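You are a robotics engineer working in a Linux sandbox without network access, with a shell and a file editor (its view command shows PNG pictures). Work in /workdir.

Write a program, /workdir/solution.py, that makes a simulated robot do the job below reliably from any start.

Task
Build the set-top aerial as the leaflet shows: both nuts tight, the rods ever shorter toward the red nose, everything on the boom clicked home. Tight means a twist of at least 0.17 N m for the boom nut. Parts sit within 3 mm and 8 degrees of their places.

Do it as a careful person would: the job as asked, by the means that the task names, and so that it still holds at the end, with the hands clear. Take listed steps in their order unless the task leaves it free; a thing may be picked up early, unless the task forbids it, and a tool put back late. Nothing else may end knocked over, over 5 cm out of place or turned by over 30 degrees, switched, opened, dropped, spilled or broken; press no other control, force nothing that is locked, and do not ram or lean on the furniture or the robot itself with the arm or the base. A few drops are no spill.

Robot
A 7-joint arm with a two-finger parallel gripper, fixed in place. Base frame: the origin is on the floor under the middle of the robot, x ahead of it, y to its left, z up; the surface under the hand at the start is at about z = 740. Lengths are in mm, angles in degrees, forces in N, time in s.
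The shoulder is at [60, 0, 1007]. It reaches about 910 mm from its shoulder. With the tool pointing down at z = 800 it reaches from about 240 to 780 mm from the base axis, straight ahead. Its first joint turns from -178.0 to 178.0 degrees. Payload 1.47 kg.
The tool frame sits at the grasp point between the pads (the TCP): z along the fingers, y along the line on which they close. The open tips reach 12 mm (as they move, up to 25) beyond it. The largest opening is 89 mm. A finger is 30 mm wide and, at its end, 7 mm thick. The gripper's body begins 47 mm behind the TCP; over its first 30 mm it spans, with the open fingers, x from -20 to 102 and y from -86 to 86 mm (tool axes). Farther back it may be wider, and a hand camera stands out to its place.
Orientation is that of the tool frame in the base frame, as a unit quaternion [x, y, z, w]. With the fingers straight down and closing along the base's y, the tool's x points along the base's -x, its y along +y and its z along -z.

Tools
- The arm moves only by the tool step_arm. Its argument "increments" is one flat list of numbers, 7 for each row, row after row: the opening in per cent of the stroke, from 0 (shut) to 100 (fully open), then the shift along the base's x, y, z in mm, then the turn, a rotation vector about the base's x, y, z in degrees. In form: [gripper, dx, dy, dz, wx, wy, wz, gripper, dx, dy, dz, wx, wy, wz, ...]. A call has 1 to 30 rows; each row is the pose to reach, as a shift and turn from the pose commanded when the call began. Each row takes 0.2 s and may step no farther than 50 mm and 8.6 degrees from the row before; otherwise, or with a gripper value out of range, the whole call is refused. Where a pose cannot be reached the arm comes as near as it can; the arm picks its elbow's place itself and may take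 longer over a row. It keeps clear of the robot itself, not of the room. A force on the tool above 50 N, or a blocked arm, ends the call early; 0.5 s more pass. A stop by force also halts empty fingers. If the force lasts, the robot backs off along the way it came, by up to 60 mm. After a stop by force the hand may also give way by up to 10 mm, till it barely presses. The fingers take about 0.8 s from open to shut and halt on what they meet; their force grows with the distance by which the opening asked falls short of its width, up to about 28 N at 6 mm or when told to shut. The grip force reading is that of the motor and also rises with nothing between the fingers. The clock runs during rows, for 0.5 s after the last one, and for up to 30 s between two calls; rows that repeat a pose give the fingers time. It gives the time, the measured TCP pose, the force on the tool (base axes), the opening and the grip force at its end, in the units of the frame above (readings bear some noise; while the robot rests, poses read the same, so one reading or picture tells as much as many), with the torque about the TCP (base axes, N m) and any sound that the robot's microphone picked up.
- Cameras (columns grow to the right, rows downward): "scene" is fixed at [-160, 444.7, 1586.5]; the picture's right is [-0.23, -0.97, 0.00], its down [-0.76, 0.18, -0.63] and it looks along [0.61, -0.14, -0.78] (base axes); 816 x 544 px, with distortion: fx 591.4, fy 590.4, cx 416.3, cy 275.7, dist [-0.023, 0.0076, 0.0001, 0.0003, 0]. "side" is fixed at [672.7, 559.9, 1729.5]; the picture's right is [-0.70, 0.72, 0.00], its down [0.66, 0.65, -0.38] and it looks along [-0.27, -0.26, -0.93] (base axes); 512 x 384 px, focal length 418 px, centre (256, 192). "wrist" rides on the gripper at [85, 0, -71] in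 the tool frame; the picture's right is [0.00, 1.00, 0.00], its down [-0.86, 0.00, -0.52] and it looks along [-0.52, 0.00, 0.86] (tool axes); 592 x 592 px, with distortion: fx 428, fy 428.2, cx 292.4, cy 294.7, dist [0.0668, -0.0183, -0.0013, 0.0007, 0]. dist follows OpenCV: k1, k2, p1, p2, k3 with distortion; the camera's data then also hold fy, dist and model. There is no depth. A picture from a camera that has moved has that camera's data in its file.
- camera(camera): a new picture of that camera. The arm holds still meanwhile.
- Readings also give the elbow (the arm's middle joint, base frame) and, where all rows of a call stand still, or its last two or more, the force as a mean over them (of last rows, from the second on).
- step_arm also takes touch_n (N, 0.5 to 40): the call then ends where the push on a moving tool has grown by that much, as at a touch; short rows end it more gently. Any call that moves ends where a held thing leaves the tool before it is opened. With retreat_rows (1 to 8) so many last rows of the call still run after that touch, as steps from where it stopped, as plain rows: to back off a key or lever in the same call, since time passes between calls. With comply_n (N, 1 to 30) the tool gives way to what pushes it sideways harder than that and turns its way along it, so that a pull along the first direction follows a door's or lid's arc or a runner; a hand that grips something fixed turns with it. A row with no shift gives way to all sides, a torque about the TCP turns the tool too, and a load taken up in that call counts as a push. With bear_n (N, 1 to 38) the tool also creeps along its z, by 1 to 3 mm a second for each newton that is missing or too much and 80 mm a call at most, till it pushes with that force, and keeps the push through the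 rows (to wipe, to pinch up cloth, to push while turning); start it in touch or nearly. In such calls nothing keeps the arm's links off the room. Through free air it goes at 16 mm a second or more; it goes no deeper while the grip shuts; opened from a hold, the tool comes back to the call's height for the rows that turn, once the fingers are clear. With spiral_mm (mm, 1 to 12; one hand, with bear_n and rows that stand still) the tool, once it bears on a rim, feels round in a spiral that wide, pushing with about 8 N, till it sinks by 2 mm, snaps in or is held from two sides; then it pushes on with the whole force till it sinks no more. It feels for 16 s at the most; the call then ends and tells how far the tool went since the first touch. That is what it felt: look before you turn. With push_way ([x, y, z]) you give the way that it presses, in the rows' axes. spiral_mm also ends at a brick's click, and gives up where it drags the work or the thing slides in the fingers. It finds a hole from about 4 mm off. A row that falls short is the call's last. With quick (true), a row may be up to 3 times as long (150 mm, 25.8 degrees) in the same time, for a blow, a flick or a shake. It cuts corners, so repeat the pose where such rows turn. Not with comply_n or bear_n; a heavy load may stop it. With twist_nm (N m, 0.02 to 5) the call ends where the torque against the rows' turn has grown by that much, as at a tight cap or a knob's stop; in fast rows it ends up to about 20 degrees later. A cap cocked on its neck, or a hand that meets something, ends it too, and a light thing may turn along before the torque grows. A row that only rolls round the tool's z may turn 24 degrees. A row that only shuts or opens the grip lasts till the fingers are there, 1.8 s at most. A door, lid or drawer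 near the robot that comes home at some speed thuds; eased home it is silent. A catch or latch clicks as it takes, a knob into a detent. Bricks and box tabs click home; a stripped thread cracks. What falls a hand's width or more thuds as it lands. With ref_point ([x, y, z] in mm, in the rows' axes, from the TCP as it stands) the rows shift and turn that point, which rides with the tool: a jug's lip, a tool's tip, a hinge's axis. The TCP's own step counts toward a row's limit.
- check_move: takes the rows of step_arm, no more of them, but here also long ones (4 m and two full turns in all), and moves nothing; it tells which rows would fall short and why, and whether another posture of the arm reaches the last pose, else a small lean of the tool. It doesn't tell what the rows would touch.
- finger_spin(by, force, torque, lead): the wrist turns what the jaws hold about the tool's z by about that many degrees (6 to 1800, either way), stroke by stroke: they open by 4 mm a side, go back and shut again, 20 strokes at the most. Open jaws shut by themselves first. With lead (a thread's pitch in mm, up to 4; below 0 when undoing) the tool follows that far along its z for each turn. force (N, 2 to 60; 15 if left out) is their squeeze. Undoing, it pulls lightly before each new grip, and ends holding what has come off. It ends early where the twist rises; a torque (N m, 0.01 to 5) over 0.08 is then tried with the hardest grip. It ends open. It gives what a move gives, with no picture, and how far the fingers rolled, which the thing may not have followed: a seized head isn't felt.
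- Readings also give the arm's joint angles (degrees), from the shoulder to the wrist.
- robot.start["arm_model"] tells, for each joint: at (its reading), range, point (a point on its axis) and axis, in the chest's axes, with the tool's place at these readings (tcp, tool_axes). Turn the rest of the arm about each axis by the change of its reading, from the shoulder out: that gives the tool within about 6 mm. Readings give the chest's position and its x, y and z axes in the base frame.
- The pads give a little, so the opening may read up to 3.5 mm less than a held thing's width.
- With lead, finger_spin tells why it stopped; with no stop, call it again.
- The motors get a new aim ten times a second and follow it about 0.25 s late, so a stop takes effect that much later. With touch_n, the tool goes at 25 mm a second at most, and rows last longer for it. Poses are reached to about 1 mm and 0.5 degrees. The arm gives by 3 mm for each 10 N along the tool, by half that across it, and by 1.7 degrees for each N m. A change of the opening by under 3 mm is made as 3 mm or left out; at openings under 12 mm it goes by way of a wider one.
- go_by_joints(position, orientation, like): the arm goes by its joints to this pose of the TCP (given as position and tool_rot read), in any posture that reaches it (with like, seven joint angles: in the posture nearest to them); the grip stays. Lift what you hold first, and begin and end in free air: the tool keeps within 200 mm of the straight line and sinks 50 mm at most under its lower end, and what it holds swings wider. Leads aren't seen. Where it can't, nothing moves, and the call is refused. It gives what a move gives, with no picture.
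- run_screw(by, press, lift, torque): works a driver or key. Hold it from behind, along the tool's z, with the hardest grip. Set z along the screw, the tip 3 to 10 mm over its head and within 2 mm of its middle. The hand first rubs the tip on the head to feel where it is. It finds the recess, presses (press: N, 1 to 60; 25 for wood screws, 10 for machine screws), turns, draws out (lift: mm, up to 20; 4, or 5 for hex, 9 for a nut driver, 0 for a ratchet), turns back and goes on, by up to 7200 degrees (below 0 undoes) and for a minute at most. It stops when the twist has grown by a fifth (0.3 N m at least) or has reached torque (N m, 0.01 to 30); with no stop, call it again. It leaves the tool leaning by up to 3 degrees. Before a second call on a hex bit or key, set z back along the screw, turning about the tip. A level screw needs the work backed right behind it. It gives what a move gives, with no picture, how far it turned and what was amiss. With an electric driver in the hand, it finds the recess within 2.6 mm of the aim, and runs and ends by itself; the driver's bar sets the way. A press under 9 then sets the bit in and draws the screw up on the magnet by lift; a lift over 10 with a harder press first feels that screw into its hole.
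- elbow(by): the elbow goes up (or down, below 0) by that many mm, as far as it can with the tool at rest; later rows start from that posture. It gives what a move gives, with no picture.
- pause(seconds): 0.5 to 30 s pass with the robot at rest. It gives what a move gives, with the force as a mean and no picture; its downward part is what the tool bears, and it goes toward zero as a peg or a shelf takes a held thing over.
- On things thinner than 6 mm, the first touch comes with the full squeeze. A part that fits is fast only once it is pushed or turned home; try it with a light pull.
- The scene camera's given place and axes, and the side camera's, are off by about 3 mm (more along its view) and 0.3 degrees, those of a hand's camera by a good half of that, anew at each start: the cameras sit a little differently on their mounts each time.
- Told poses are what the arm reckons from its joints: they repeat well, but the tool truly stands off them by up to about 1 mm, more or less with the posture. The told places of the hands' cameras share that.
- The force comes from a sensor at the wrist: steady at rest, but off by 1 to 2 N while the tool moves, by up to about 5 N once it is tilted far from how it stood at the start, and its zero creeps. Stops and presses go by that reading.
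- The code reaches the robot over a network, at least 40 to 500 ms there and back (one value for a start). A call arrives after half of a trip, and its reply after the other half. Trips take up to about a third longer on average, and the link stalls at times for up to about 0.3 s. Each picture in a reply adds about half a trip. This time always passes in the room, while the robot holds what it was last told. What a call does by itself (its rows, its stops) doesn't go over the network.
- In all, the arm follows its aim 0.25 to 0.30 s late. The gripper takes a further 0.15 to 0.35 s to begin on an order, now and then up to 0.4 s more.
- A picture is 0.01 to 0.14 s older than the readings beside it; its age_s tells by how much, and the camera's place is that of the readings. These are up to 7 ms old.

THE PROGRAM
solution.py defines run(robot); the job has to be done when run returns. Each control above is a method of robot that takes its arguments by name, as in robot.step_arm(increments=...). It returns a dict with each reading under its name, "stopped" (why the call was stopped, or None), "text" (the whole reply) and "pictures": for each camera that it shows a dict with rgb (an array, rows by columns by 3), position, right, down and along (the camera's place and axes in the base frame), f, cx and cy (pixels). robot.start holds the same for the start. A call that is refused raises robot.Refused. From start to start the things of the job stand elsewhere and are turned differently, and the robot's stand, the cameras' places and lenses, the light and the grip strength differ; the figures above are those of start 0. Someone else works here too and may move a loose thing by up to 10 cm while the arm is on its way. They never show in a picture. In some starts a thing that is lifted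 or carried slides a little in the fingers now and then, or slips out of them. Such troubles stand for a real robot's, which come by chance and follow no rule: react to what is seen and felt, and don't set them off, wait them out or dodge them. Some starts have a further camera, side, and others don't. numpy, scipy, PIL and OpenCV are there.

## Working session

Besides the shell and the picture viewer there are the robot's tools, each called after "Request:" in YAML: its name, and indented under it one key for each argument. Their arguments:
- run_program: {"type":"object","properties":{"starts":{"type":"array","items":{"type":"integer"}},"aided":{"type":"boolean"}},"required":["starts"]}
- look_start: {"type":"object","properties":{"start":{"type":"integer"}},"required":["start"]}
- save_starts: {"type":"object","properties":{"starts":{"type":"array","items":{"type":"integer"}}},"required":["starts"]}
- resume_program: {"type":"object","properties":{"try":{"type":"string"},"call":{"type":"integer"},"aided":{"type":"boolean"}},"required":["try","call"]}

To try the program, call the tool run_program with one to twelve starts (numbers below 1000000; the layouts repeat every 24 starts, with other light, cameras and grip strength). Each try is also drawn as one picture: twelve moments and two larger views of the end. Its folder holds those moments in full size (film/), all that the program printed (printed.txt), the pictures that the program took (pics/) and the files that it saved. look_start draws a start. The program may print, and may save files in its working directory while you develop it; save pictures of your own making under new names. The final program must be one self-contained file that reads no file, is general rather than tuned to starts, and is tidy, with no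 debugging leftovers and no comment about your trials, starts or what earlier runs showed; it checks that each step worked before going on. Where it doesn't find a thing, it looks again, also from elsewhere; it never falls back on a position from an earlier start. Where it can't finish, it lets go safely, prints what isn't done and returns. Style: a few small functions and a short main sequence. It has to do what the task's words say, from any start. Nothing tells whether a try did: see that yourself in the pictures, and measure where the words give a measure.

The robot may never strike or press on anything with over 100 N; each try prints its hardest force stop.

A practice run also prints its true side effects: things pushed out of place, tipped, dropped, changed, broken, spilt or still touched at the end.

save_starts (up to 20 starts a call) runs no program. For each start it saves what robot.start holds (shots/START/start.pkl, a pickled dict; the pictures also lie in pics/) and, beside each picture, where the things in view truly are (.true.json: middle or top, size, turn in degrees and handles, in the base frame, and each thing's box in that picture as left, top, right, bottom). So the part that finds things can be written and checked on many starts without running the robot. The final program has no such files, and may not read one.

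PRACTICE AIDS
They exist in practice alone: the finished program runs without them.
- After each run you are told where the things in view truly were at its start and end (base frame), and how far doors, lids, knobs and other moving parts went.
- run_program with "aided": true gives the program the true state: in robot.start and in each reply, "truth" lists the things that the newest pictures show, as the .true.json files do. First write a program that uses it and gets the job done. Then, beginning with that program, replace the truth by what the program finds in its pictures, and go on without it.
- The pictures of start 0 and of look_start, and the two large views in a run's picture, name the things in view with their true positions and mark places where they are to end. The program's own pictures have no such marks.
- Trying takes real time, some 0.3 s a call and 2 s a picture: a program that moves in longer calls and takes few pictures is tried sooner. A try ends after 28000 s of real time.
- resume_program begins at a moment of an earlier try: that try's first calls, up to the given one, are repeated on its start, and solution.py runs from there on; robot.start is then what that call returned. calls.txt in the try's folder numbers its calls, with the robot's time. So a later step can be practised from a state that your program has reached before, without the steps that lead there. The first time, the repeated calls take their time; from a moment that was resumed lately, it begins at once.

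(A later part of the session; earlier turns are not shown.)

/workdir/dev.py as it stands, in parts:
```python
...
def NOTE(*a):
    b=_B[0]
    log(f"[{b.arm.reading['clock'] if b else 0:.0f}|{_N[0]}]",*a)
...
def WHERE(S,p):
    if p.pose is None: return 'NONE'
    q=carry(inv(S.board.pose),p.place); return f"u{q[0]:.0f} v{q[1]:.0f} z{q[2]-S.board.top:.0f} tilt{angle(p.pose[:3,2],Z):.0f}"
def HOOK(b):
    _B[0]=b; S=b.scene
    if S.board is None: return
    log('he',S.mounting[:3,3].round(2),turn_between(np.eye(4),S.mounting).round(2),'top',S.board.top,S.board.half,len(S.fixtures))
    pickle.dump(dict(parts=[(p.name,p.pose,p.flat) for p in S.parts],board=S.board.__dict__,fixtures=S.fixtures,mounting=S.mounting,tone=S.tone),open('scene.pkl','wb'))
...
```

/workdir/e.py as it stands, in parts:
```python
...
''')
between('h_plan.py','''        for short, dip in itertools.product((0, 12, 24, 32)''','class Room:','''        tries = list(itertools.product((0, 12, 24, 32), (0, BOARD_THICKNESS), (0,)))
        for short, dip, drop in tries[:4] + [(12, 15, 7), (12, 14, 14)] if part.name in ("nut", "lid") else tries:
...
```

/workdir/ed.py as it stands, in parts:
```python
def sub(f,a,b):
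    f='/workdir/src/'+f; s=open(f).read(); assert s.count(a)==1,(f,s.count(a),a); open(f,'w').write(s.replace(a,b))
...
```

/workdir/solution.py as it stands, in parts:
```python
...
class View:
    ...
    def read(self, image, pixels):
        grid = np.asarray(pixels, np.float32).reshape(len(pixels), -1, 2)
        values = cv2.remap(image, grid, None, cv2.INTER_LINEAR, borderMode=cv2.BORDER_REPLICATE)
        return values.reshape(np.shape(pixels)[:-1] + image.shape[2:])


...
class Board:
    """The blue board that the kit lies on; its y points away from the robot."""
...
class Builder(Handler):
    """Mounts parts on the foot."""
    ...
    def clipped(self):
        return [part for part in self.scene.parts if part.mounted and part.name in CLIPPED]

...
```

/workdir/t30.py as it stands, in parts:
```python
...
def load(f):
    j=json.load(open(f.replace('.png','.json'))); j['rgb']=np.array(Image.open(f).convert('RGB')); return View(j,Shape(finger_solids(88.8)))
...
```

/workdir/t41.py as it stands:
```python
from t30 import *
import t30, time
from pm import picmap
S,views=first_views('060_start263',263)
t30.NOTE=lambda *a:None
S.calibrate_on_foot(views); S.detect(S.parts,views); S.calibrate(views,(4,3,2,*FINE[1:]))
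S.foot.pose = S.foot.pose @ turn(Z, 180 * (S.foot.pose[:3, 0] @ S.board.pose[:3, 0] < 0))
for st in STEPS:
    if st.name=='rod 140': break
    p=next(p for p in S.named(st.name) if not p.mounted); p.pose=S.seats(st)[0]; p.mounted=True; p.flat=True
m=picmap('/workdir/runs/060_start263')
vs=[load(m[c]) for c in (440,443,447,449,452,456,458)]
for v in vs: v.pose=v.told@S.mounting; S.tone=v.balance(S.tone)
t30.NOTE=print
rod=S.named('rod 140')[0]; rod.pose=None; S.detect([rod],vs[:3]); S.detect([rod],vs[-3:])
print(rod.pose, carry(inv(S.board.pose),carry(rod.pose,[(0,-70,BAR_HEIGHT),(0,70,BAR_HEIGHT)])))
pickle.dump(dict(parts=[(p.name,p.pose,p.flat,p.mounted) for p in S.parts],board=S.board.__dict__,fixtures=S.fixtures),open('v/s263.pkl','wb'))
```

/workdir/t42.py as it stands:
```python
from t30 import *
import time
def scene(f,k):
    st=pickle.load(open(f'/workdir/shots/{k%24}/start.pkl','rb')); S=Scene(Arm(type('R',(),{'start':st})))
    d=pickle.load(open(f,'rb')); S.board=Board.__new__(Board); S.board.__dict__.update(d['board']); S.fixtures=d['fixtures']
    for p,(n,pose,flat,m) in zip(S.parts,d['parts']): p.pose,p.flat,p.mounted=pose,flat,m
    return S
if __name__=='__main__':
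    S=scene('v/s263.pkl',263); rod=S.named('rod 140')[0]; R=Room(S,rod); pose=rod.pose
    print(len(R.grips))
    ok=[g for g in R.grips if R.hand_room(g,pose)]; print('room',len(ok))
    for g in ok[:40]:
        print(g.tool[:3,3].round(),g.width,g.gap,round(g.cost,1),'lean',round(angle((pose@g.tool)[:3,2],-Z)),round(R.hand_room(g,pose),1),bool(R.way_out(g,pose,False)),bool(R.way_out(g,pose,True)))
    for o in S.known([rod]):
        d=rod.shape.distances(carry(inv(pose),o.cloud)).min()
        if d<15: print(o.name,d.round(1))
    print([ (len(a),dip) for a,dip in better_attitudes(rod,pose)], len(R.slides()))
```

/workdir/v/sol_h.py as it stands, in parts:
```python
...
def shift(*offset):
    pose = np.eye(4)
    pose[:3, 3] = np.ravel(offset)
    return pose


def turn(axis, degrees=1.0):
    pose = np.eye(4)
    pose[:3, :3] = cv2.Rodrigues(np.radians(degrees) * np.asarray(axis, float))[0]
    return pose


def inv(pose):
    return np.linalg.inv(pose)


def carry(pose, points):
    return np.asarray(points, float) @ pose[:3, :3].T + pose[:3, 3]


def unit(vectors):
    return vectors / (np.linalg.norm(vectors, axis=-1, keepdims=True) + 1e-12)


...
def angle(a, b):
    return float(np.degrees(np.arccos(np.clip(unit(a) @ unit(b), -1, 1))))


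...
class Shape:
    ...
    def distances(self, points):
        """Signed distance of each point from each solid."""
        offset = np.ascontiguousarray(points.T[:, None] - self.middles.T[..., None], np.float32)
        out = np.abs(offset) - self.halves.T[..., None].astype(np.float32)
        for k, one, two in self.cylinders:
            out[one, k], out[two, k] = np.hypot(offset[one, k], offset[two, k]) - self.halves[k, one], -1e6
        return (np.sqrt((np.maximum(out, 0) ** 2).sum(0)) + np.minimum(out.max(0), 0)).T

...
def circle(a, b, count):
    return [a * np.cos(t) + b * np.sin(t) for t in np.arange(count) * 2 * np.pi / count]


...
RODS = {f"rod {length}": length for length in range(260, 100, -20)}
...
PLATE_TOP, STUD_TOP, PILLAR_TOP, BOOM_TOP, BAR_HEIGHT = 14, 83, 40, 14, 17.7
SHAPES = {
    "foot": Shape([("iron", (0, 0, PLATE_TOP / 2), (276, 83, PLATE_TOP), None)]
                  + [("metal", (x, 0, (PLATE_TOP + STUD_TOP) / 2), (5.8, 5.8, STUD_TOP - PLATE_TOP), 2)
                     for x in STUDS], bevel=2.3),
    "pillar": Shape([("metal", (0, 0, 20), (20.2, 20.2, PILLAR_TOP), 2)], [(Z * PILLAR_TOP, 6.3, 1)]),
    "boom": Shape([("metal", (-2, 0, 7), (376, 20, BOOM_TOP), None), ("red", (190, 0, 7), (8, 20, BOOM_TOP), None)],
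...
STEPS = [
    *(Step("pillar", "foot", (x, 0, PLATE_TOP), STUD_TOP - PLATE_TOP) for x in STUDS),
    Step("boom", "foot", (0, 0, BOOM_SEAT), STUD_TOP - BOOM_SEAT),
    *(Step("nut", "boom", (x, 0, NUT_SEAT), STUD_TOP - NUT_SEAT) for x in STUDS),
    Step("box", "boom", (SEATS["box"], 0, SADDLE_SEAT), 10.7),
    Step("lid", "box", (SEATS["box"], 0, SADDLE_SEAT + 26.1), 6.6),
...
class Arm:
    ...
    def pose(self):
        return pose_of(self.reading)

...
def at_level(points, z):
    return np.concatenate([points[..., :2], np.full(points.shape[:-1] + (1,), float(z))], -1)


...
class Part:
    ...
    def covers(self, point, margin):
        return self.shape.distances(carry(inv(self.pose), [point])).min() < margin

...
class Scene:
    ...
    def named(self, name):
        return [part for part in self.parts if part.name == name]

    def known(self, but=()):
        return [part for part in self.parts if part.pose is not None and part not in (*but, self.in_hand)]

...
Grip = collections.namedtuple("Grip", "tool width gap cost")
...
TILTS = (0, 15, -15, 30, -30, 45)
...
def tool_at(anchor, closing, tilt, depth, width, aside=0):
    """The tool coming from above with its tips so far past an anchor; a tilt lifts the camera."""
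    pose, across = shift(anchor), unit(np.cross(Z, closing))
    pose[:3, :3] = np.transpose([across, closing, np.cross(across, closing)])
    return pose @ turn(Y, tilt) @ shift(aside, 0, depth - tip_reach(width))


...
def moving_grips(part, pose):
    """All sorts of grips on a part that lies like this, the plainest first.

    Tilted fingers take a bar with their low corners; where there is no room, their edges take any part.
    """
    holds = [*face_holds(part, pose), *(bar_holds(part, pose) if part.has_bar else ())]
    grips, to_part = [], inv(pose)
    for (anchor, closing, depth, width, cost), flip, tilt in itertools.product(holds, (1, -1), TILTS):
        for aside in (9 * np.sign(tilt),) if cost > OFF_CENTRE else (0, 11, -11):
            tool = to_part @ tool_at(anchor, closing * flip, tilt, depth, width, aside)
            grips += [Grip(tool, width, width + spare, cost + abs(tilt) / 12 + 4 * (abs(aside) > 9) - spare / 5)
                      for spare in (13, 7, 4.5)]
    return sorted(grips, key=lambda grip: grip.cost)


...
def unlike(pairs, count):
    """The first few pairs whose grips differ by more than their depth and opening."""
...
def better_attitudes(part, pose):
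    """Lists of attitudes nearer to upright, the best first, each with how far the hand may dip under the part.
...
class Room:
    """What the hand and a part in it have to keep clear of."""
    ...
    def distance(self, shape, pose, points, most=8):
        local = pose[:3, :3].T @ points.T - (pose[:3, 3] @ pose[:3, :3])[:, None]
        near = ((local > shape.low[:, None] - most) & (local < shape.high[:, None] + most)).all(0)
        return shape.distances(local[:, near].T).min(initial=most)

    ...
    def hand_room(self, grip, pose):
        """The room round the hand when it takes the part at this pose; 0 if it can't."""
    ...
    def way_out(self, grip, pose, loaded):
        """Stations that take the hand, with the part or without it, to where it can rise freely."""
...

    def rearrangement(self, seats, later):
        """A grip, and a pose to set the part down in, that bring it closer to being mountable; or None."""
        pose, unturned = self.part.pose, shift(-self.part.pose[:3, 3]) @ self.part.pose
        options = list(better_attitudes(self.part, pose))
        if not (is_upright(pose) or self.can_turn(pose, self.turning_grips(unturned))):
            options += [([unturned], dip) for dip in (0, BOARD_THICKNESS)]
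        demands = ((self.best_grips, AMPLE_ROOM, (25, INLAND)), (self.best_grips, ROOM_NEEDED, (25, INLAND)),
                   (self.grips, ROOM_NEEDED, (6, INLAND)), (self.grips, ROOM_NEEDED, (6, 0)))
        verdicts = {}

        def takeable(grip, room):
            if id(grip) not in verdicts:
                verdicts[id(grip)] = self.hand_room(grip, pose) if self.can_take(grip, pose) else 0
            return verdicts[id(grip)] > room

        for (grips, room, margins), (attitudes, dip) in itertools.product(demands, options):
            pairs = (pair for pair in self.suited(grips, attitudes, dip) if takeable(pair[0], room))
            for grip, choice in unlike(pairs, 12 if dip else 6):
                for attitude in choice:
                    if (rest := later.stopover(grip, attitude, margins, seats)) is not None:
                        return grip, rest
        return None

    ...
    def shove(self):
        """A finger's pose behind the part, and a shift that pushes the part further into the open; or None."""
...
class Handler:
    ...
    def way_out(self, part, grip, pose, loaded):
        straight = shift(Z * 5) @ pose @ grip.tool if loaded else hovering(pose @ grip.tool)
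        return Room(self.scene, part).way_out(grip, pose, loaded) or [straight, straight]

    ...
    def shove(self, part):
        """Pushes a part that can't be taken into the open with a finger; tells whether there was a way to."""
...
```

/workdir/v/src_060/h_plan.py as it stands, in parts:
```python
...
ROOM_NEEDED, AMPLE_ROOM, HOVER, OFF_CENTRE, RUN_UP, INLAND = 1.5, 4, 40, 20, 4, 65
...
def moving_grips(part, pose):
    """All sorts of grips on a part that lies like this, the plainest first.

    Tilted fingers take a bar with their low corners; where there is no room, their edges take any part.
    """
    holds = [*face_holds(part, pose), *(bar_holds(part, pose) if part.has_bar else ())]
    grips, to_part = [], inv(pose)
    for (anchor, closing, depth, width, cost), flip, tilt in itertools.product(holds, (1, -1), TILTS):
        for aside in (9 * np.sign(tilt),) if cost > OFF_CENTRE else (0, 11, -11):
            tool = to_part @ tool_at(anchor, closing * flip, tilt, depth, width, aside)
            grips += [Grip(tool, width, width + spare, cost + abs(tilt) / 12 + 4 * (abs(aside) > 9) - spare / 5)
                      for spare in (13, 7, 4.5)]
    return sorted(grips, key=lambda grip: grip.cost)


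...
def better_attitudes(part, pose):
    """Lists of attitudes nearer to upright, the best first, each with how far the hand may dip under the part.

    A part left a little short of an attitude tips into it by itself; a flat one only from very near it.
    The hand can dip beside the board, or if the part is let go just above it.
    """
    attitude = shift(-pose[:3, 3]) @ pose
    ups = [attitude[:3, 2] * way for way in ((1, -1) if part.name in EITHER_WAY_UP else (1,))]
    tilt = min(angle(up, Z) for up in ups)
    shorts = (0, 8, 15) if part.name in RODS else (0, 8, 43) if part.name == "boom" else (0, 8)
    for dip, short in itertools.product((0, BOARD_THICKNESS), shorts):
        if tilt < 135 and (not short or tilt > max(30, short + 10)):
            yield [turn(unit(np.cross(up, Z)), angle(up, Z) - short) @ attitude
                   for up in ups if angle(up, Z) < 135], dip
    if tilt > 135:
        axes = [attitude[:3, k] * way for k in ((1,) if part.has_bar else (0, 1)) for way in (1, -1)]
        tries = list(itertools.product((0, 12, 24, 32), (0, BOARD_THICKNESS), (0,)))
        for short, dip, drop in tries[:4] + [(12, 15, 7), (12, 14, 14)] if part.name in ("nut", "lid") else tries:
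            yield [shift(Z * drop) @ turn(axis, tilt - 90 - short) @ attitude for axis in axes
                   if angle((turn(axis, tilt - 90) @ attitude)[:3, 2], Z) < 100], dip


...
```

View /workdir/v/p.png

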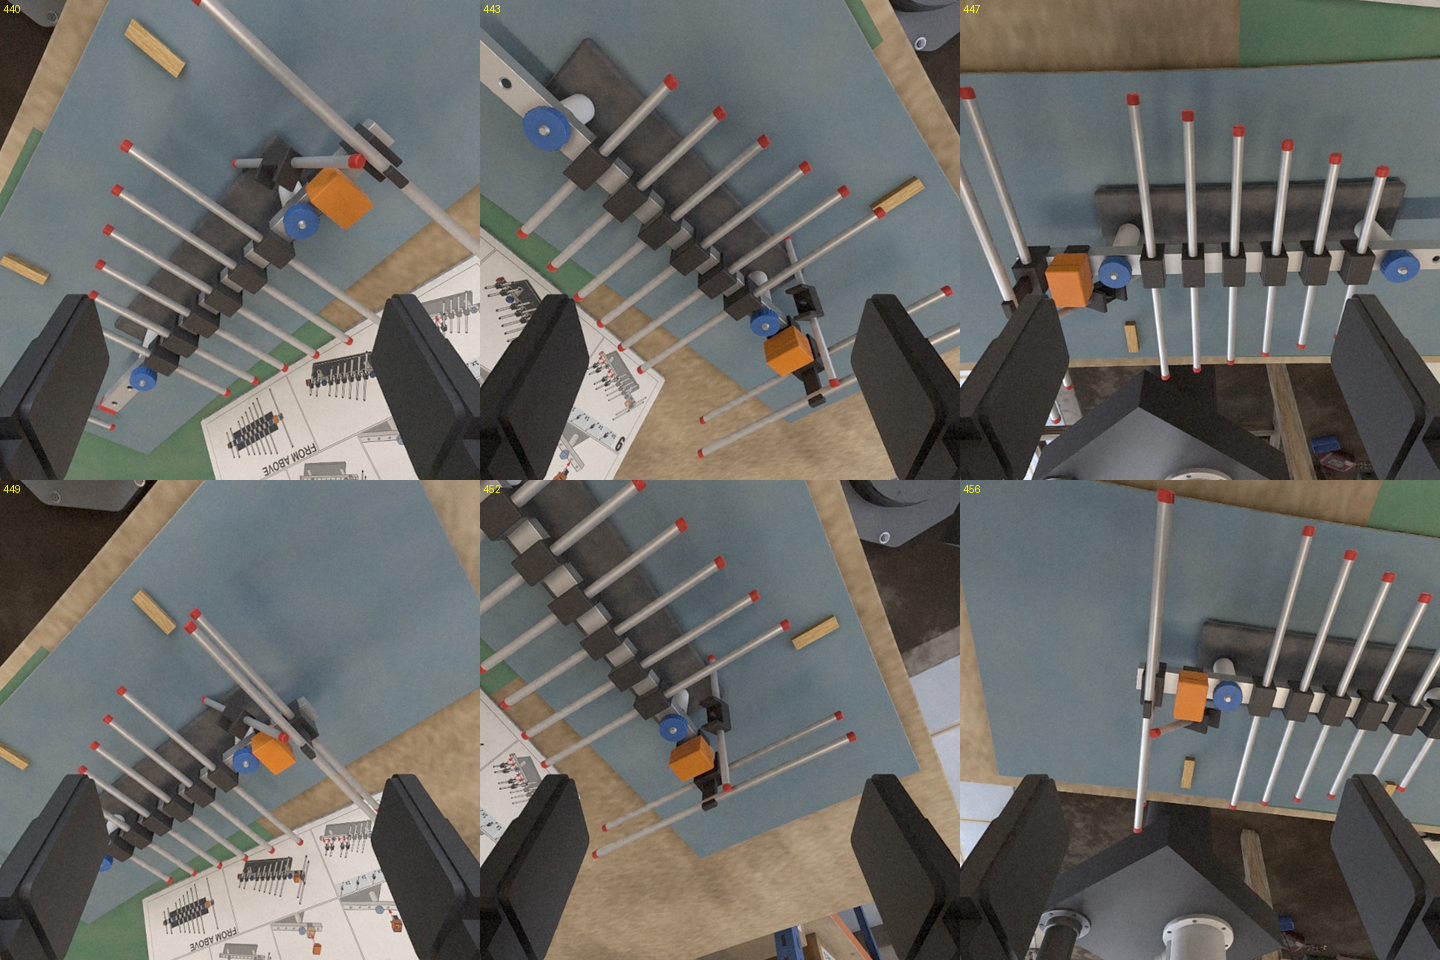

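```bash
cd /workdir && cat > t43.py <<'E'
from t42 import *
S=scene('v/s263.pkl',263); rod=S.named('rod 140')[0]; R=Room(S,rod); pose=rod.pose
B=inv(S.foot.pose)
print(carry(B,carry(pose,[(0,-70,BAR_HEIGHT),(0,70,BAR_HEIGHT)])).round(1))
level=unit(np.cross(pose[:3,1],Z)); up=np.sign(pose[2,1]); ok=[]
t=time.time()
for y,lean,depth,flip,tilt,aside,spare in itertools.product((34,46,56,64),(0,15,-15,30,-30,45,-45,60,-60,90),(5,3),(1,-1),TILTS+(60,),(0,9,-9),(7,4.5)):
    closing=turn(pose[:3,1],lean)[:3,:3]@level
    tool=inv(pose)@tool_at(carry(pose,(0,up*y,BAR_HEIGHT)),closing*flip,tilt,depth,6.8,aside)
    g=Grip(tool,6.8,6.8+spare,0)
    if (r:=R.hand_room(g,pose)): ok.append((g,(y,lean,depth,flip,tilt,aside,spare),r))
print(len(ok),time.time()-t)
for g,k,r in ok[:60]:
    print(k,round(r,1),'lean',round(angle((pose@g.tool)[:3,2],-Z)),bool(R.way_out(g,pose,False)),bool(R.way_out(g,pose,True)))
E
OPENBLAS_NUM_THREADS=1 python3 t43.py
```

```text
[[ -95.1  -48.2    1.9]
 [-168.7  -19.4  117.5]]
12 4.450976610183716
(56, 15, 5, 1, 0, -9, 7) 1.8 lean 8 True True
(56, 15, 5, 1, 0, -9, 4.5) 2.0 lean 8 True True
(56, 15, 5, -1, 0, 9, 7) 1.8 lean 8 True True
(56, 15, 5, -1, 0, 9, 4.5) 2.0 lean 8 True True
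(56, 15, 3, 1, 0, -9, 7) 2.1 lean 8 True True
(56, 15, 3, 1, 0, -9, 4.5) 2.5 lean 8 True True
(56, 15, 3, -1, 0, 9, 7) 2.1 lean 8 True True
(56, 15, 3, -1, 0, 9, 4.5) 2.5 lean 8 True True
(56, 30, 3, 1, 0, -9, 7) 1.9 lean 16 True True
(56, 30, 3, 1, 0, -9, 4.5) 2.3 lean 16 True True
(56, 30, 3, -1, 0, 9, 7) 1.9 lean 16 True True
(56, 30, 3, -1, 0, 9, 4.5) 2.3 lean 16 True True
```

```bash
cd /workdir && cat > t44.py <<'E'
from t42 import *
import t30
def propped(S,rod,rng):
    R=Room(S,rod); L=rod.shape.high[1]
    while True:
        foot=carry(S.foot.pose,(rng.uniform(-230,200),rng.uniform(-110,110),0))
        foot[2]=S.board.top+3.4+(PLATE_TOP if S.foot.covers(at_level(foot,S.board.top+7),0) else 0)
        base=shift(foot)@turn(Z,rng.uniform(0,360)); roll=rng.uniform(0,360); last=None
        for slope in np.arange(80,15,-1.):
            pose=base@turn(X,slope)@turn(Y,roll)@shift(0,L,-BAR_HEIGHT)
            if R.distance(rod.shape,pose,R.points[R.points[:,2]>foot[2]+3])<0.3: break
            last=pose
        else: continue
        if last is not None and slope<72: return last,slope
if __name__=='__main__':
    rng=np.random.default_rng(1); cases=[]
    for k in range(24):
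        S=scene('v/s263.pkl',263); name=list(RODS)[rng.integers(0,8)]
        for n in list(RODS)[list(RODS).index(name):]:
            p=S.named(n)[0]; p.mounted=False; p.pose=None
        rod=S.named(name)[0]; pose,slope=propped(S,rod,rng); cases.append((name,pose,slope))
    pickle.dump(cases,open('v/propped.pkl','wb'))
    for n,p,s in cases: print(n,s,carry(inv(S.foot.pose),carry(p,[(0,-SHAPES[n].high[1],BAR_HEIGHT),(0,SHAPES[n].high[1],BAR_HEIGHT)])).round().tolist())
E
cat > t45.py <<'E'
from t42 import *
import sys
cases=pickle.load(open('v/propped.pkl','rb'))
S=scene('v/s263.pkl',263); cases=[('rod 140',S.named('rod 140')[0].pose,56)]+cases
for i,(name,pose,slope) in enumerate(cases):
    if i%int(sys.argv[2])!=int(sys.argv[1]): continue
    S=scene('v/s263.pkl',263)
    for n in list(RODS)[list(RODS).index(name):]:
        p=S.named(n)[0]; p.mounted=False; p.pose=None
    rod=S.named(name)[0]; rod.pose=pose; rod.flat=False; t=time.time()
    seats=S.seats(next(s for s in STEPS if s.name==name))
    plan=Room(S,rod).rearrangement(seats,Room(S,rod)); t1=time.time()-t
    sh=Room(S,rod).shove() if (not plan or len(sys.argv)>3) else '-'
    print(i,name,slope,'rearrange',plan and (plan[0].tool[:3,3].round().tolist(),round(angle(plan[1][:3,2],Z)),round(Room(S,rod).hand_room(plan[0],pose),1)),round(t1),'shove',sh if sh in (None,'-') else sh[1].round(),round(time.time()-t),flush=True)
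E
export OPENBLAS_NUM_THREADS=1; python3 t44.py; (timeout 500 python3 t45.py 0 2 > v/a0.txt &  timeout 500 python3 t45.py 1 2 > v/a1.txt; wait); sort -n v/a0.txt v/a1.txt
```

```text
rod 200 46.0 [[179.0, -78.0, 3.0], [118.0, 44.0, 150.0]]
rod 180 69.0 [[-218.0, 56.0, 3.0], [-166.0, 24.0, 173.0]]
rod 200 59.0 [[34.0, 92.0, 3.0], [-52.0, 143.0, 177.0]]
rod 140 52.0 [[-148.0, -92.0, 3.0], [-137.0, -8.0, 115.0]]
rod 140 58.0 [[-143.0, -48.0, 3.0], [-170.0, -114.0, 123.0]]
rod 120 66.0 [[96.0, 21.0, 17.0], [84.0, 67.0, 128.0]]
rod 220 59.0 [[-12.0, 63.0, 3.0], [-65.0, -34.0, 194.0]]
rod 180 60.0 [[-103.0, 76.0, 3.0], [-190.0, 77.0, 161.0]]
rod 160 61.0 [[195.0, 57.0, 3.0], [188.0, -18.0, 145.0]]
rod 240 40.0 [[-18.0, 104.0, 3.0], [-114.0, -49.0, 161.0]]
rod 120 50.0 [[-111.0, -80.0, 3.0], [-178.0, -44.0, 97.0]]
rod 200 71.0 [[-106.0, -89.0, 3.0], [-60.0, -47.0, 194.0]]
rod 260 46.0 [[-64.0, -106.0, 3.0], [-235.0, -58.0, 194.0]]
rod 180 67.0 [[184.0, 56.0, 3.0], [169.0, -10.0, 170.0]]
rod 240 25.0 [[169.0, 27.0, 3.0], [-47.0, 38.0, 109.0]]
rod 200 66.0 [[-216.0, 68.0, 3.0], [-175.0, 134.0, 188.0]]
rod 260 37.0 [[68.0, -74.0, 3.0], [-97.0, 48.0, 163.0]]
rod 160 70.0 [[105.0, -49.0, 3.0], [93.0, 2.0, 155.0]]
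rod 160 63.0 [[67.0, 73.0, 3.0], [60.0, 4.0, 147.0]]
rod 220 22.0 [[119.0, 105.0, 3.0], [-63.0, 17.0, 89.0]]
rod 160 71.0 [[3.0, -22.0, 17.0], [-4.0, -71.0, 170.0]]
rod 200 55.0 [[-140.0, 108.0, 3.0], [-50.0, 175.0, 169.0]]
rod 160 39.0 [[144.0, -67.0, 3.0], [23.0, -50.0, 106.0]]
rod 260 53.0 [[-116.0, 47.0, 3.0], [-198.0, 177.0, 214.0]]
0 rod 140 56 rearrange None 11 shove None 13
1 rod 200 46.0 rearrange ([-12.0, 101.0, 19.0], 15, np.float32(8.0)) 2 shove - 2
2 rod 180 69.0 rearrange ([-4.0, 91.0, 14.0], 15, np.float32(8.0)) 2 shove - 2
3 rod 200 59.0 rearrange ([0.0, 14.0, 10.0], 119, np.float32(4.7)) 6 shove - 6
4 rod 140 52.0 rearrange ([11.0, 75.0, 27.0], 8, np.float32(5.3)) 2 shove - 2
5 rod 140 58.0 rearrange ([0.0, 22.0, -3.0], 101, np.float32(4.9)) 4 shove - 4
6 rod 120 66.0 rearrange ([4.0, 67.0, 18.0], 15, np.float32(8.0)) 2 shove - 2
7 rod 220 59.0 rearrange ([0.0, 21.0, 32.0], 0, np.float32(4.6)) 2 shove - 2
8 rod 180 60.0 rearrange ([14.0, 85.0, 24.0], 8, np.float32(8.0)) 2 shove - 2
9 rod 160 61.0 rearrange ([3.0, 67.0, 11.0], 15, np.float32(8.0)) 2 shove - 2
10 rod 240 40.0 rearrange ([15.0, 60.0, 26.0], 8, np.float32(8.0)) 2 shove - 2
11 rod 120 50.0 rearrange None 8 shove None 11
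12 rod 200 71.0 rearrange ([0.0, 14.0, 34.0], 0, np.float32(4.0)) 2 shove - 2
13 rod 260 46.0 rearrange ([-14.0, -35.0, 30.0], 0, np.float32(8.0)) 2 shove - 2
14 rod 180 67.0 rearrange ([0.0, 19.0, 29.0], 0, np.float32(8.0)) 2 shove - 2
15 rod 240 25.0 rearrange ([0.0, 9.0, 41.0], 0, np.float32(4.4)) 3 shove - 3
16 rod 200 66.0 rearrange ([0.0, 11.0, 33.0], 0, np.float32(5.5)) 2 shove - 2
17 rod 260 37.0 rearrange ([0.0, 14.0, 34.0], 0, np.float32(5.9)) 2 shove - 2
18 rod 160 70.0 rearrange ([-1.0, 91.0, 15.0], 8, np.float32(8.0)) 2 shove - 2
19 rod 160 63.0 rearrange ([0.0, 28.0, 30.0], 0, np.float32(5.1)) 1 shove - 1
20 rod 220 22.0 rearrange None 2 shove None 5
21 rod 160 71.0 rearrange ([0.0, 19.0, 30.0], 0, np.float32(8.0)) 1 shove - 1
22 rod 200 55.0 rearrange None 45 shove None 49
23 rod 160 39.0 rearrange ([-0.0, 5.0, 2.0], 127, np.float32(8.0)) 3 shove - 3
24 rod 260 53.0 rearrange ([11.0, 51.0, 25.0], 8, np.float32(6.8)) 2 shove - 2
```

```bash
cd /workdir && cat > t46.py <<'E'
from t42 import *
import sys
cases=pickle.load(open('v/propped.pkl','rb'))
S=scene('v/s263.pkl',263); cases=[('rod 140',S.named('rod 140')[0].pose,56)]+cases
for i in map(int,sys.argv[1:]):
    name,pose,slope=cases[i]
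    S=scene('v/s263.pkl',263)
    for n in list(RODS)[list(RODS).index(name):]:
        p=S.named(n)[0]; p.mounted=False; p.pose=None
    rod=S.named(name)[0]; rod.pose=pose; rod.flat=False; R=Room(S,rod)
    ok=[g for g in R.grips if R.hand_room(g,pose)]
    un=[g for g,_ in unlike(zip(ok,ok),60)]
    print(i,name,'tilt',round(angle(pose[:3,2],Z)),len(R.grips),len(ok),len(un),'in',sum(bool(R.way_out(g,pose,False)) for g in un),'out',sum(bool(R.way_out(g,pose,True)) for g in un),[(len(a),d) for a,d in better_attitudes(rod,pose)])
    for o in S.known([rod]):
        d=rod.shape.distances(carry(inv(pose),o.cloud)).min()
        if d<6: print('  ',o.name,d.round(1))
E
OPENBLAS_NUM_THREADS=1 python3 t46.py 0 11 20 22
```

```text
0 rod 140 tilt 99 7116 0 0 in 0 out 0 [(1, 0), (1, 0), (1, 0), (1, 8), (1, 8), (1, 8)]
   foot 0.2
   boom 1.9
   reflector 0.5
   box -1.1
   lid 4.0
11 rod 120 tilt 73 5180 0 0 in 0 out 0 [(1, 0), (1, 0), (1, 0), (1, 8), (1, 8), (1, 8)]
   reflector 0.9
20 rod 220 tilt 156 7570 2891 60 in 60 out 60 [(0, 0), (0, 8), (0, 0), (0, 8), (0, 0), (0, 8), (0, 0), (0, 8)]
   rod 240 0.5
22 rod 200 tilt 68 8178 1742 60 in 60 out 0 [(1, 0), (1, 0), (1, 0), (1, 8), (1, 8), (1, 8)]
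   rod 260 0.3
```

```bash
cd /workdir && grep -n "def settled" -A22 src/*.py | cut -d- -f3- | head -50; grep -n "def dropped" -A10 src/*.py | cut -d- -f3-; grep -n "def is_upright" -A4 src/*.py | cut -d- -f3-; cat tpall.sh; cat ed.py
```

```text
src/f_find.py:141:def settled(shape, pose, floors):
    """The pose tipped onto its nearest face, on the nearest of the floors."""
    up = pose[:3, np.abs(pose[2, :3]).argmax()]
    return dropped(shape, righted(pose, up * np.sign(up[2]), carry(pose, shape.middle)), floors)


src/f_find.py:135:def dropped(shape, pose, floors):
    """The pose moved up or down onto the nearest of the floors."""
    drops = np.asarray(floors) - carry(pose, shape.cloud)[:, 2].min()
    return shift(Z * drops[np.abs(drops).argmin()]) @ pose


def settled(shape, pose, floors):
    """The pose tipped onto its nearest face, on the nearest of the floors."""
    up = pose[:3, np.abs(pose[2, :3]).argmax()]
    return dropped(shape, righted(pose, up * np.sign(up[2]), carry(pose, shape.middle)), floors)

src/a_geometry.py:84:def is_upright(pose):
    return angle(pose[:3, 2], Z) < 30


def righted(pose, up, pivot):
export OPENBLAS_NUM_THREADS=1; timeout 560 python3 tp.py $(seq 0 2 22) $1 > v/tp0.txt 2>&1 & timeout 560 python3 tp.py $(seq 1 2 23) $1 > v/tp1.txt 2>&1; wait; sort -n v/tp0.txt v/tp1.txt | sed 's/  */ /g; s/\[ /[/g; s/ 0>0//g; s/rod //g'
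def sub(f,a,b):
    f='/workdir/src/'+f; s=open(f).read(); assert s.count(a)==1,(f,s.count(a),a); open(f,'w').write(s.replace(a,b))
def between(f,a,b,new):
    f='/workdir/src/'+f; s=open(f).read(); i=s.index(a); j=s.index(b,i) if b else len(s); open(f,'w').write(s[:i]+new+s[j:])
```

```bash
cd /workdir && cp -r src v/src_061 && python3 - <<'E'
from ed import *
sub('h_plan.py','''    grips, to_part = [], inv(pose)
    for (anchor, closing, depth, width, cost), flip, tilt in itertools.product(holds, (1, -1), TILTS):
        for aside in (9 * np.sign(tilt),) if cost > OFF_CENTRE else (0, 11, -11):''','''    grips, to_part, steep = [], inv(pose), abs(pose[2, 1]) > 0.5
    for (anchor, closing, depth, width, cost), flip, tilt in itertools.product(holds, (1, -1), TILTS):
        for aside in (9 * np.sign(tilt),) if cost > OFF_CENTRE and not steep else (0, 11, -11):''')
sub('h_plan.py','''    if tilt > 135:
        axes =''','''    if tilt > 135:
        attitude = levelled(attitude) if part.has_bar else attitude
        tilt = angle(attitude[:3, 2], Z)
        axes =''')
sub('a_geometry.py','''def righted(pose, up, pivot):''','''def levelled(pose):
    """The pose turned the shortest way till its y axis is level."""
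    bar, level = pose[:3, 1], unit(pose[:3, 1] * (1, 1, 0))
    return turn(unit(np.cross(bar, level)), angle(bar, level)) @ pose


def righted(pose, up, pivot):''')
E
sed -n 60,100p src/a_geometry.py
sed -i 's/for slope in np.arange(80,15,-1.)/for slope in np.arange(80,8,-1.)/; s/for k in range(24)/for k in range(64)/' t44.py
export OPENBLAS_NUM_THREADS=1; python3 t44.py > v/propped.txt; (timeout 500 python3 t45.py 0 2 > v/a0.txt &  timeout 500 python3 t45.py 1 2 > v/a1.txt; wait); sort -n v/a0.txt v/a1.txt | sed 's/np.float32//' | awk '/None/ || NR==1'; cat v/a0.txt v/a1.txt | wc -l
```

```text
def wrap(degrees):
    return (degrees + 180) % 360 - 180


def angle(a, b):
    return float(np.degrees(np.arccos(np.clip(unit(a) @ unit(b), -1, 1))))


def turn_between(start, end):
    """Rotation vector, in base axes, that takes one pose's attitude to the other's."""
    return Rotation.from_matrix(end[:3, :3] @ start[:3, :3].T).as_rotvec(degrees=True)


def alike(one, two, distance, degrees):
    return norm((one - two)[:3, 3]) < distance and norm(turn_between(one, two)) < degrees


def nudge(pose, step, pivot):
    """The pose turned by step[3:] about a point and then shifted by step[:3]."""
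    return shift(pivot + step[:3]) @ turn(step[3:]) @ shift(-pivot) @ pose


def is_upright(pose):
    return angle(pose[:3, 2], Z) < 30


def levelled(pose):
    """The pose turned the shortest way till its y axis is level."""
    bar, level = pose[:3, 1], unit(pose[:3, 1] * (1, 1, 0))
    return turn(unit(np.cross(bar, level)), angle(bar, level)) @ pose


def righted(pose, up, pivot):
    """The pose turned about a point till this way points straight up."""
    return nudge(pose, np.r_[0, 0, 0, unit(np.cross(up, Z)) * angle(up, Z)], pivot)


# ---------------------------------------------------------------- shapes

0 rod 140 56 rearrange ([18.0, 70.0, 5.0], 99, (4.0)) 14 shove - 14
22 rod 200 55.0 rearrange None 125 shove None 130
61 rod 260 64.0 rearrange None 107 shove None 112
65
```

```bash
cd /workdir && sed -i "s/board=S.board.__dict__,fixtures=S.fixtures),open('v\/s263.pkl'/board=S.board.__dict__,fixtures=S.fixtures,mounting=S.mounting,tone=S.tone),open('v\/s263.pkl'/" t41.py && OPENBLAS_NUM_THREADS=1 python3 t41.py | tail -8
cat > dev_resume.py <<'E'
exec(open('/workdir/dev.py').read())
def _survey(b):
    d=pickle.load(open('/workdir/v/s263.pkl','rb')); S=b.scene
    S.board=Board.__new__(Board); S.board.__dict__.update(d['board']); S.fixtures=d['fixtures']; S.mounting=d['mounting']; S.tone=d['tone']
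    for p,(n,pose,flat,m) in zip(S.parts,d['parts']): p.pose,p.flat,p.mounted=pose,flat,m
    S.named('rod 140')[0].doubted=True; b.arm.clips=len(b.clipped())
Builder.survey=_survey
E
echo "exec(open('/workdir/dev_resume.py').read())" > solution.py; sed -n 430,450p runs/060_start263/calls.txt | tr '\n' ';'; sed -n 1,60p src/d_arm.py | head -5; grep -n "class Arm" -A32 src/d_arm.py
```

```text
board 2443 135.25
detect rod 140 0.31 False u-132 v-5 z60 tilt98 [353. 398. 808.]
detect rod 140 0.32 False u-131 v-5 z60 tilt99 [353. 398. 808.]
[[  0.08  -0.23  -0.97 370.5 ]
 [ -0.84   0.52  -0.19 401.45]
 [  0.54   0.83  -0.15 810.33]
 [  0.     0.     0.     1.  ]] [[ -94.68  -19.32  749.92]
 [-168.16    9.8   865.47]]
430 1119.9 s step_arm;431 1121.3 s step_arm;432 1123.8 s step_arm;433 1125.5 s step_arm;434 1127.2 s step_arm;435 1128.9 s step_arm;436 1130.7 s step_arm;437 1132.8 s step_arm;438 1134.6 s step_arm;439 1139.5 s step_arm;440 1139.9 s camera;441 1145.1 s step_arm;442 1150.1 s step_arm;443 1150.5 s camera;444 1155.6 s step_arm;445 1157.1 s elbow;446 1158.2 s step_arm;447 1158.5 s camera;448 1174.0 s step_arm;449 1174.4 s camera;450 1179.5 s step_arm;# ---------------------------------------------------------------- the arm

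JOINT_ROOM = np.array([[5, 5, 5, 42, 60, 105, 20], [5, 5, 5, 8, 60, 25, 20]])


72:class Arm:
73-    """Moves the tool through poses and keeps the latest readings."""
74-
75-    def __init__(self, robot):
76-        self.robot, self.kinematics = robot, Kinematics(robot.start)
77-        self.reading, self.aim, self.opening = robot.start, pose_of(robot.start), 100
78-        self.load, self.clips = np.zeros((0, 3)), 0
79-
80-    @property
81-    def pose(self):
82-        return pose_of(self.reading)
83-
84-    @property
85-    def gap(self):
86-        return self.reading["finger_gap"]
87-
88-    @property
89-    def force(self):
90-        return np.array(self.reading.get("mean force", self.reading["force"]))
91-
92-    def call(self, control, **arguments):
93-        """Runs a control that ends wherever it ends, and counts the clips heard to snap in or pop out."""
94-        try:
95-            self.reading = getattr(self.robot, control)(**arguments)
96-        except self.robot.Refused as refusal:
97-            raise Setback(f"{control} was refused") from refusal
98-        self.aim = self.pose
99-        heard = str(self.reading.get("heard", ""))
100-        self.clips += heard.count("snap") + heard.count("click") - heard.count("pop")
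101-        return self.reading
102-
103-    def increments(self, poses):
104-        steps = [[self.opening, *(pose[:3, 3] - self.aim[:3, 3]), *turn_between(self.aim, pose)] for pose in poses]
```

Request:
resume_program:
  try: "060_start263"
  call: 440
  aided: true

```text
start 263: the program ran to its end; ended at 1366 s after 106 calls; force stops 0; side effects: none; picture: runs/062_start263/film.png
truly, at the start (base frame, mm): aerial boom middle [367.0, 223.0, 763.0], turned -45.0 degrees; boom pillar middle [365.0, 599.0, 768.0], turned -35.0 degrees; boom pillar middle [344.0, 304.0, 768.0], turned 81.0 degrees; boom nut middle [693.0, 266.0, 754.0], turned 154.0 degrees; boom nut middle [617.0, 291.0, 754.0], turned -175.0 degrees; aerial rod middle [647.0, 138.0, 760.0], turned -45.0 degrees; aerial rod middle [306.0, 479.0, 760.0], turned -45.0 degrees; aerial rod middle [701.0, 84.0, 760.0], turned -45.0 degrees; aerial rod middle [252.0, 533.0, 760.0], turned -45.0 degrees; aerial rod middle [620.0, 165.0, 760.0], turned -45.0 degrees; aerial rod middle [225.0, 559.0, 760.0], turned -45.0 degrees; aerial rod middle [279.0, 506.0, 760.0], turned -45.0 degrees; aerial rod middle [674.0, 111.0, 760.0], turned -45.0 degrees; twin-rod reflector middle [505.0, 428.0, 779.0], turned 45.0 degrees; terminal box middle [392.0, 287.0, 764.0], turned -45.0 degrees; terminal box lid middle [515.0, 61.0, 755.0], turned -37.0 degrees
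truly, at the end (base frame, mm): aerial boom middle [473.0, 329.0, 809.0], turned -45.0 degrees; boom pillar middle [393.0, 408.0, 782.0], turned -48.0 degrees; boom pillar middle [549.0, 251.0, 782.0], turned 68.0 degrees; boom nut middle [550.0, 251.0, 822.0], turned 157.0 degrees; boom nut middle [393.0, 408.0, 822.0], turned 134.0 degrees; aerial rod middle [414.0, 387.0, 818.0], turned -45.0 degrees; aerial rod middle [437.0, 365.0, 818.0], turned -45.0 degrees; aerial rod middle [460.0, 342.0, 818.0], turned -45.0 degrees; aerial rod middle [482.0, 319.0, 818.0], turned -45.0 degrees; aerial rod middle [505.0, 297.0, 818.0], turned -45.0 degrees; aerial rod middle [528.0, 274.0, 818.0], turned -45.0 degrees; aerial rod middle [573.0, 229.0, 818.0], turned -45.0 degrees; aerial rod middle [595.0, 206.0, 818.0], turned -45.0 degrees; twin-rod reflector middle [348.0, 454.0, 837.0], turned 135.0 degrees; terminal box middle [371.0, 431.0, 822.0], turned -45.0 degrees; terminal box lid middle [371.0, 431.0, 839.0], turned -46.0 degrees
The aerial is built.
```

```bash
cd /workdir && cp v/sol_h.py solution.py; cut -c1-200 runs/062_start263/log.txt | head -70
```

```text
he [-0.75  1.52  0.65] [0.02 0.06 0.07] top 748 [360. 163.] 816
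[1160|9] detect rod 140 0.32 False u-131 v-5 z60 tilt100
[1160|9] rearrange rod 140 u-131 v-5 z60 tilt100 > 100 lean 8 8 (6.8, 11.3) [18. 68.  6.] [-237.  -14.  811.]
[1181|13] sight rod 140 0.26 [ 0.41  1.38 -0.04] [ 1.26 -0.01 -0.48]
[1181|13] clutter 0
[1188|16] gripped rod 140 6.8 6.8 [-0.  -0.   0.4]
[1204|23] set down rod 140 [ 0.4  0.2 -1.8] stopped in row 5: the force on the tool changed by as much as was asked; the commanded pose now lies on the row's line, as far along as the tool got
[1233|35] detect rod 140 0.58 True u-286 v30 z9 tilt90
[1233|35] rearrange rod 140 u-286 v30 z9 tilt90 > 15 lean 20 55 (6.8, 13.8) [-22.  34.  26.] [-294.   25.  750.]
[1239|38] sight rod 140 0.67 [-0.81 -0.37  0.  ] [-0.    0.   -0.02]
[1239|38] clutter 0
[1246|41] gripped rod 140 6.8 6.8 [ 0.1 -0.   0.6]
[1260|47] set down rod 140 [-0.3  0.6  0.1] stopped in row 5: the force on the tool changed by as much as was asked; the commanded pose now lies on the row's line, as far along as the tool got
[1288|58] detect rod 140 0.71 True u-295 v25 z18 tilt0
[1293|61] sight rod 140 0.75 [ 0.22 -0.32  0.  ] [-0.    0.   -0.02]
[1293|61] clutter 0
[1300|64] gripped rod 140 18.0 18 [ 0.6 -0.5 -0.4]
[1310|70] hold rod 140 firm (0.57, array([-0.11,  0.39, -0.11]), array([-0. , -0.1, -0. ])) (0.65, array([-0.28,  0.37, -0.52]), array([-0. , -0.6, -0. ]))
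[1310|70] sight boom 0.65 [1.17 0.61 0.01] [-0.   -0.   -0.09]
[1313|71] miss [-0.13  0.53  0.    0.04 -0.04 -0.11]
[1315|72] lowered 1.2 [ 0.21 -0.03] [ 0.2  0.  -1.2]
  <77 step_arm> snap [572.1, 228.4, 847.5] [-3.9, -1.2, 15.5] [-0.22, 0.19, 0.04] 18.0 
[1322|77] pressed True [-4.3 -1.4 16.7] [572.1 228.4 847.5]
[1323|78] home rod 140 [-0.07 -0.18  1.76]
[1327|81] sight rod 140 0.78 [0.58 0.01 0.27] [-0.04  0.12 -0.32]
[1327|81] done rod 140 10
[1333|85] sight rod 120 0.74 [0.15 0.13 0.  ] [-0.    0.    0.11]
[1333|85] clutter 0
[1339|88] gripped rod 120 18.0 18 [-0.1 -1.2  0.9]
[1347|94] hold rod 120 firm (0.51, array([-0.38,  0.42, -0.07]), array([-0., -0., -0.])) (0.63, array([ 0.14,  0.44, -1.47]), array([-0. , -0.5, -0. ]))
[1347|94] sight boom 0.64 [0.32 0.24 0.01] [-0.    0.   -0.12]
[1350|95] miss [ 0.11  0.88  0.   -0.43  0.17  0.14]
[1354|97] lowered 0.8 [ 0.36 -0.09] [ 0.1  0.2 -0.4]
  <101 step_arm> snap [594.4, 205.4, 850.3] [-2.7, -0.8, 14.6] [-0.06, 0.16, 0.03] 18.0 
[1359|101] pressed True [-3.1 -1.1 15.5] [594.4 205.4 850.3]
[1360|102] home rod 120 [-0.13 -0.02  0.32]
[1364|105] sight rod 120 0.74 [0.59 0.02 0.46] [-0.   -0.08 -0.19]
[1364|105] done rod 120 11
real 606.1841456890106
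```

View /workdir/runs/062_start263/film.png

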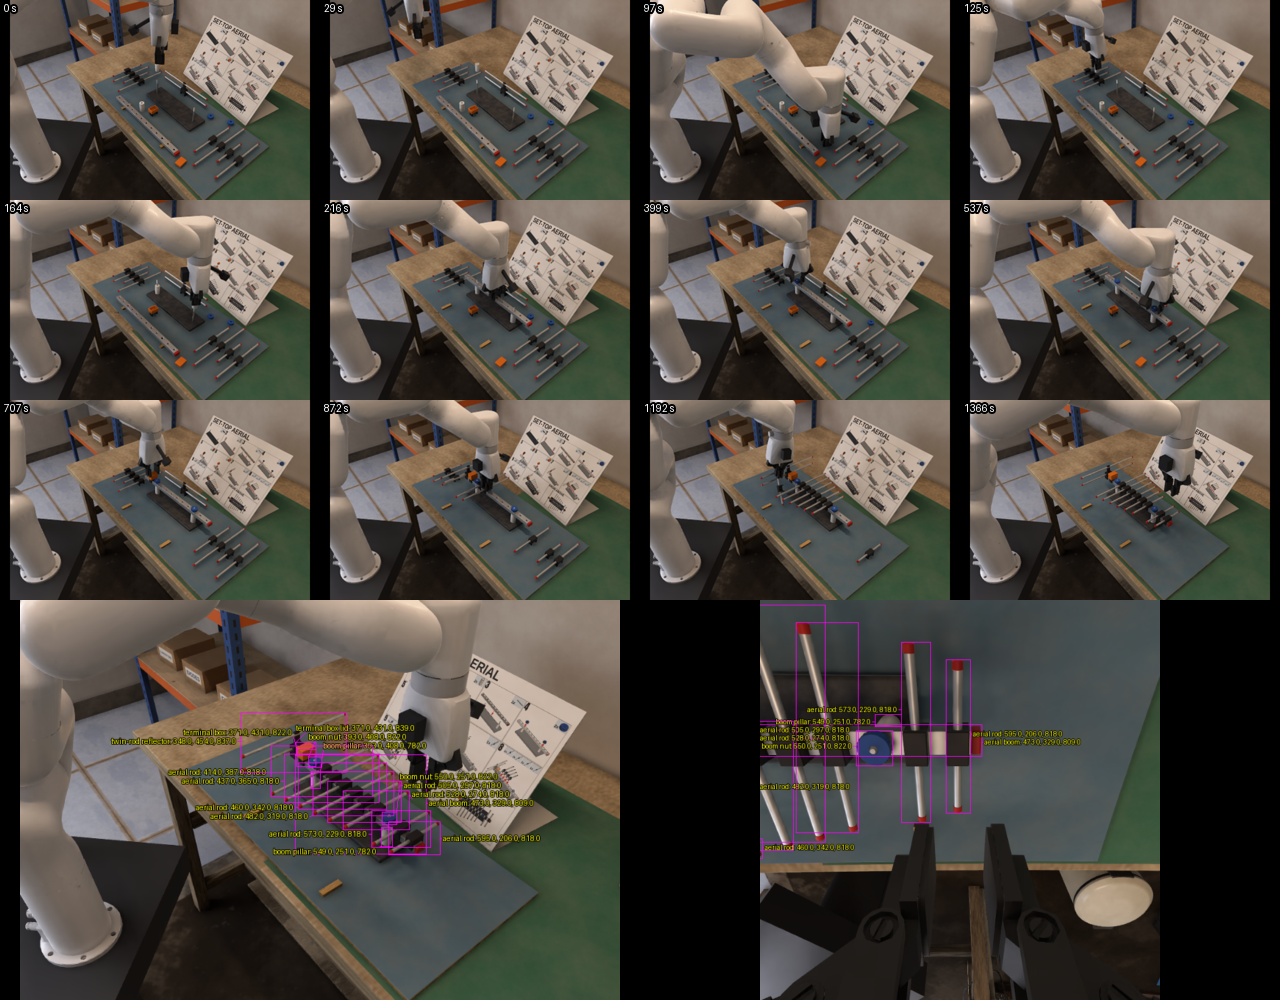

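```bash
cd /workdir && sed -n '22p;61p' v/propped.txt; cat > t47.py <<'E'
from t42 import *
import sys
cases=pickle.load(open('v/propped.pkl','rb')); cases=[None]+cases
for i in map(int,sys.argv[1:]):
    name,pose,slope=cases[i]
    S=scene('v/s263.pkl',263)
    for n in list(RODS)[list(RODS).index(name):]:
        p=S.named(n)[0]; p.mounted=False; p.pose=None
    rod=S.named(name)[0]; rod.pose=pose; rod.flat=False; R=Room(S,rod)
    ok=[g for g in R.grips if R.hand_room(g,pose)]
    un=[g for g,_ in unlike(zip(ok,ok),30)]
    print(i,name,'tilt',round(angle(pose[:3,2],Z)),len(R.grips),len(ok),len(un),'in',sum(bool(R.way_out(g,pose,False)) for g in un),'out',sum(bool(R.way_out(g,pose,True)) for g in un))
    print([round(float(R.distance(rod.shape,shift(Z*z)@pose,R.apart)),1) for z in (0,2,5,8,12,20,30,50)])
    print([round(float(R.distance(rod.shape,shift(Z*2+w*8)@pose,R.apart)),1) for w in circle(X,Y,8)])
E
OPENBLAS_NUM_THREADS=1 python3 t47.py 22 61
```

```text
rod 200 55.0 [[-140.0, 108.0, 3.0], [-50.0, 175.0, 169.0]]
rod 260 64.0 [[-131.0, 54.0, 3.0], [-187.0, 149.0, 239.0]]
22 rod 200 tilt 68 21139 4913 30 in 30 out 0
[2.1, 0.4, 0.4, 1.6, 3.9, 8.0, 8.0, 8.0]
[0.4, 3.1, 6.1, 8.0, 5.9, 0.4, -1.3, -1.3]
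61 rod 260 tilt 87 23452 4789 30 in 30 out 0
[2.2, 0.4, -1.4, -1.6, -0.2, 6.1, 8.0, 8.0]
[3.9, -0.0, -1.4, -2.4, -1.6, -0.1, 3.9, 5.7]
```

```bash
cd /workdir && bash tpall.sh > v/tp_new3.txt; diff <(sed 's/ [0-9]*s//g' v/tp_new2.txt) <(sed 's/ [0-9]*s//g' v/tp_new3.txt) | cut -c1-260 | head -40; wc -l v/tp_new2.txt v/tp_new3.txt; head -3 v/tp_new3.txt | cut -c1-260
```

```text
  24 v/tp_new2.txt
  24 v/tp_new3.txt
  48 total
0 11s BOOM | box 90>8 L15>67 @[-53 -81] | 240 L30>30 @[-2 -81] | 180* 90>15 L20>55 @[233 -81]
1 19s BOOM | nut L15>15 @[-50 -81] | box 100>0 L30>70 @[-50 -105] | 240 L30>30 @[-2 -81] | reflector* L10>10 @[-206 -105] | 180 L30>30 @[226 -45] | 160* 90>15 L20>55 @[-306 -107]
2 20s reflector* L10>10 @[166 -81] | BOOM | 240 L30>30 @[-2 -81] | reflector:c8 | 220:c8 | 200:c8 | 180 L30>30 @[202 -69] | 160:c15 | 140:c8
```

```bash
cd /workdir && python3 - <<'E'
from ed import *
sub('h_plan.py','''    Tilted fingers take a bar with their low corners; where there is no room, their edges take any part.''','''    Tilted fingers take a lying bar with their low corners; where there is no room, their edges take any part.''')
E
python3 build.py && cp solution.py v/sol_i.py && rm -rf v/src_062 && cp -r src v/src_062 && diff v/sol_h.py solution.py; python3 -m py_compile solution.py && awk 'length>120' solution.py | wc -l; grep -c "NOTE\|HOOK\|WHERE" solution.py
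```

```text
long match_edges 40
2126 lines; 0 over 120
87a88,93
> def levelled(pose):
>     """The pose turned the shortest way till its y axis is level."""
>     bar, level = pose[:3, 1], unit(pose[:3, 1] * (1, 1, 0))
>     return turn(unit(np.cross(bar, level)), angle(bar, level)) @ pose
> 
> 
1421c1427
<     Tilted fingers take a bar with their low corners; where there is no room, their edges take any part.
---
>     Tilted fingers take a lying bar with their low corners; where there is no room, their edges take any part.
1424c1430
<     grips, to_part = [], inv(pose)
---
>     grips, to_part, steep = [], inv(pose), abs(pose[2, 1]) > 0.5
1426c1432
<         for aside in (9 * np.sign(tilt),) if cost > OFF_CENTRE else (0, 11, -11):
---
>         for aside in (9 * np.sign(tilt),) if cost > OFF_CENTRE and not steep else (0, 11, -11):
1473a1480,1481
>         attitude = levelled(attitude) if part.has_bar else attitude
>         tilt = angle(attitude[:3, 2], Z)
0
0
```

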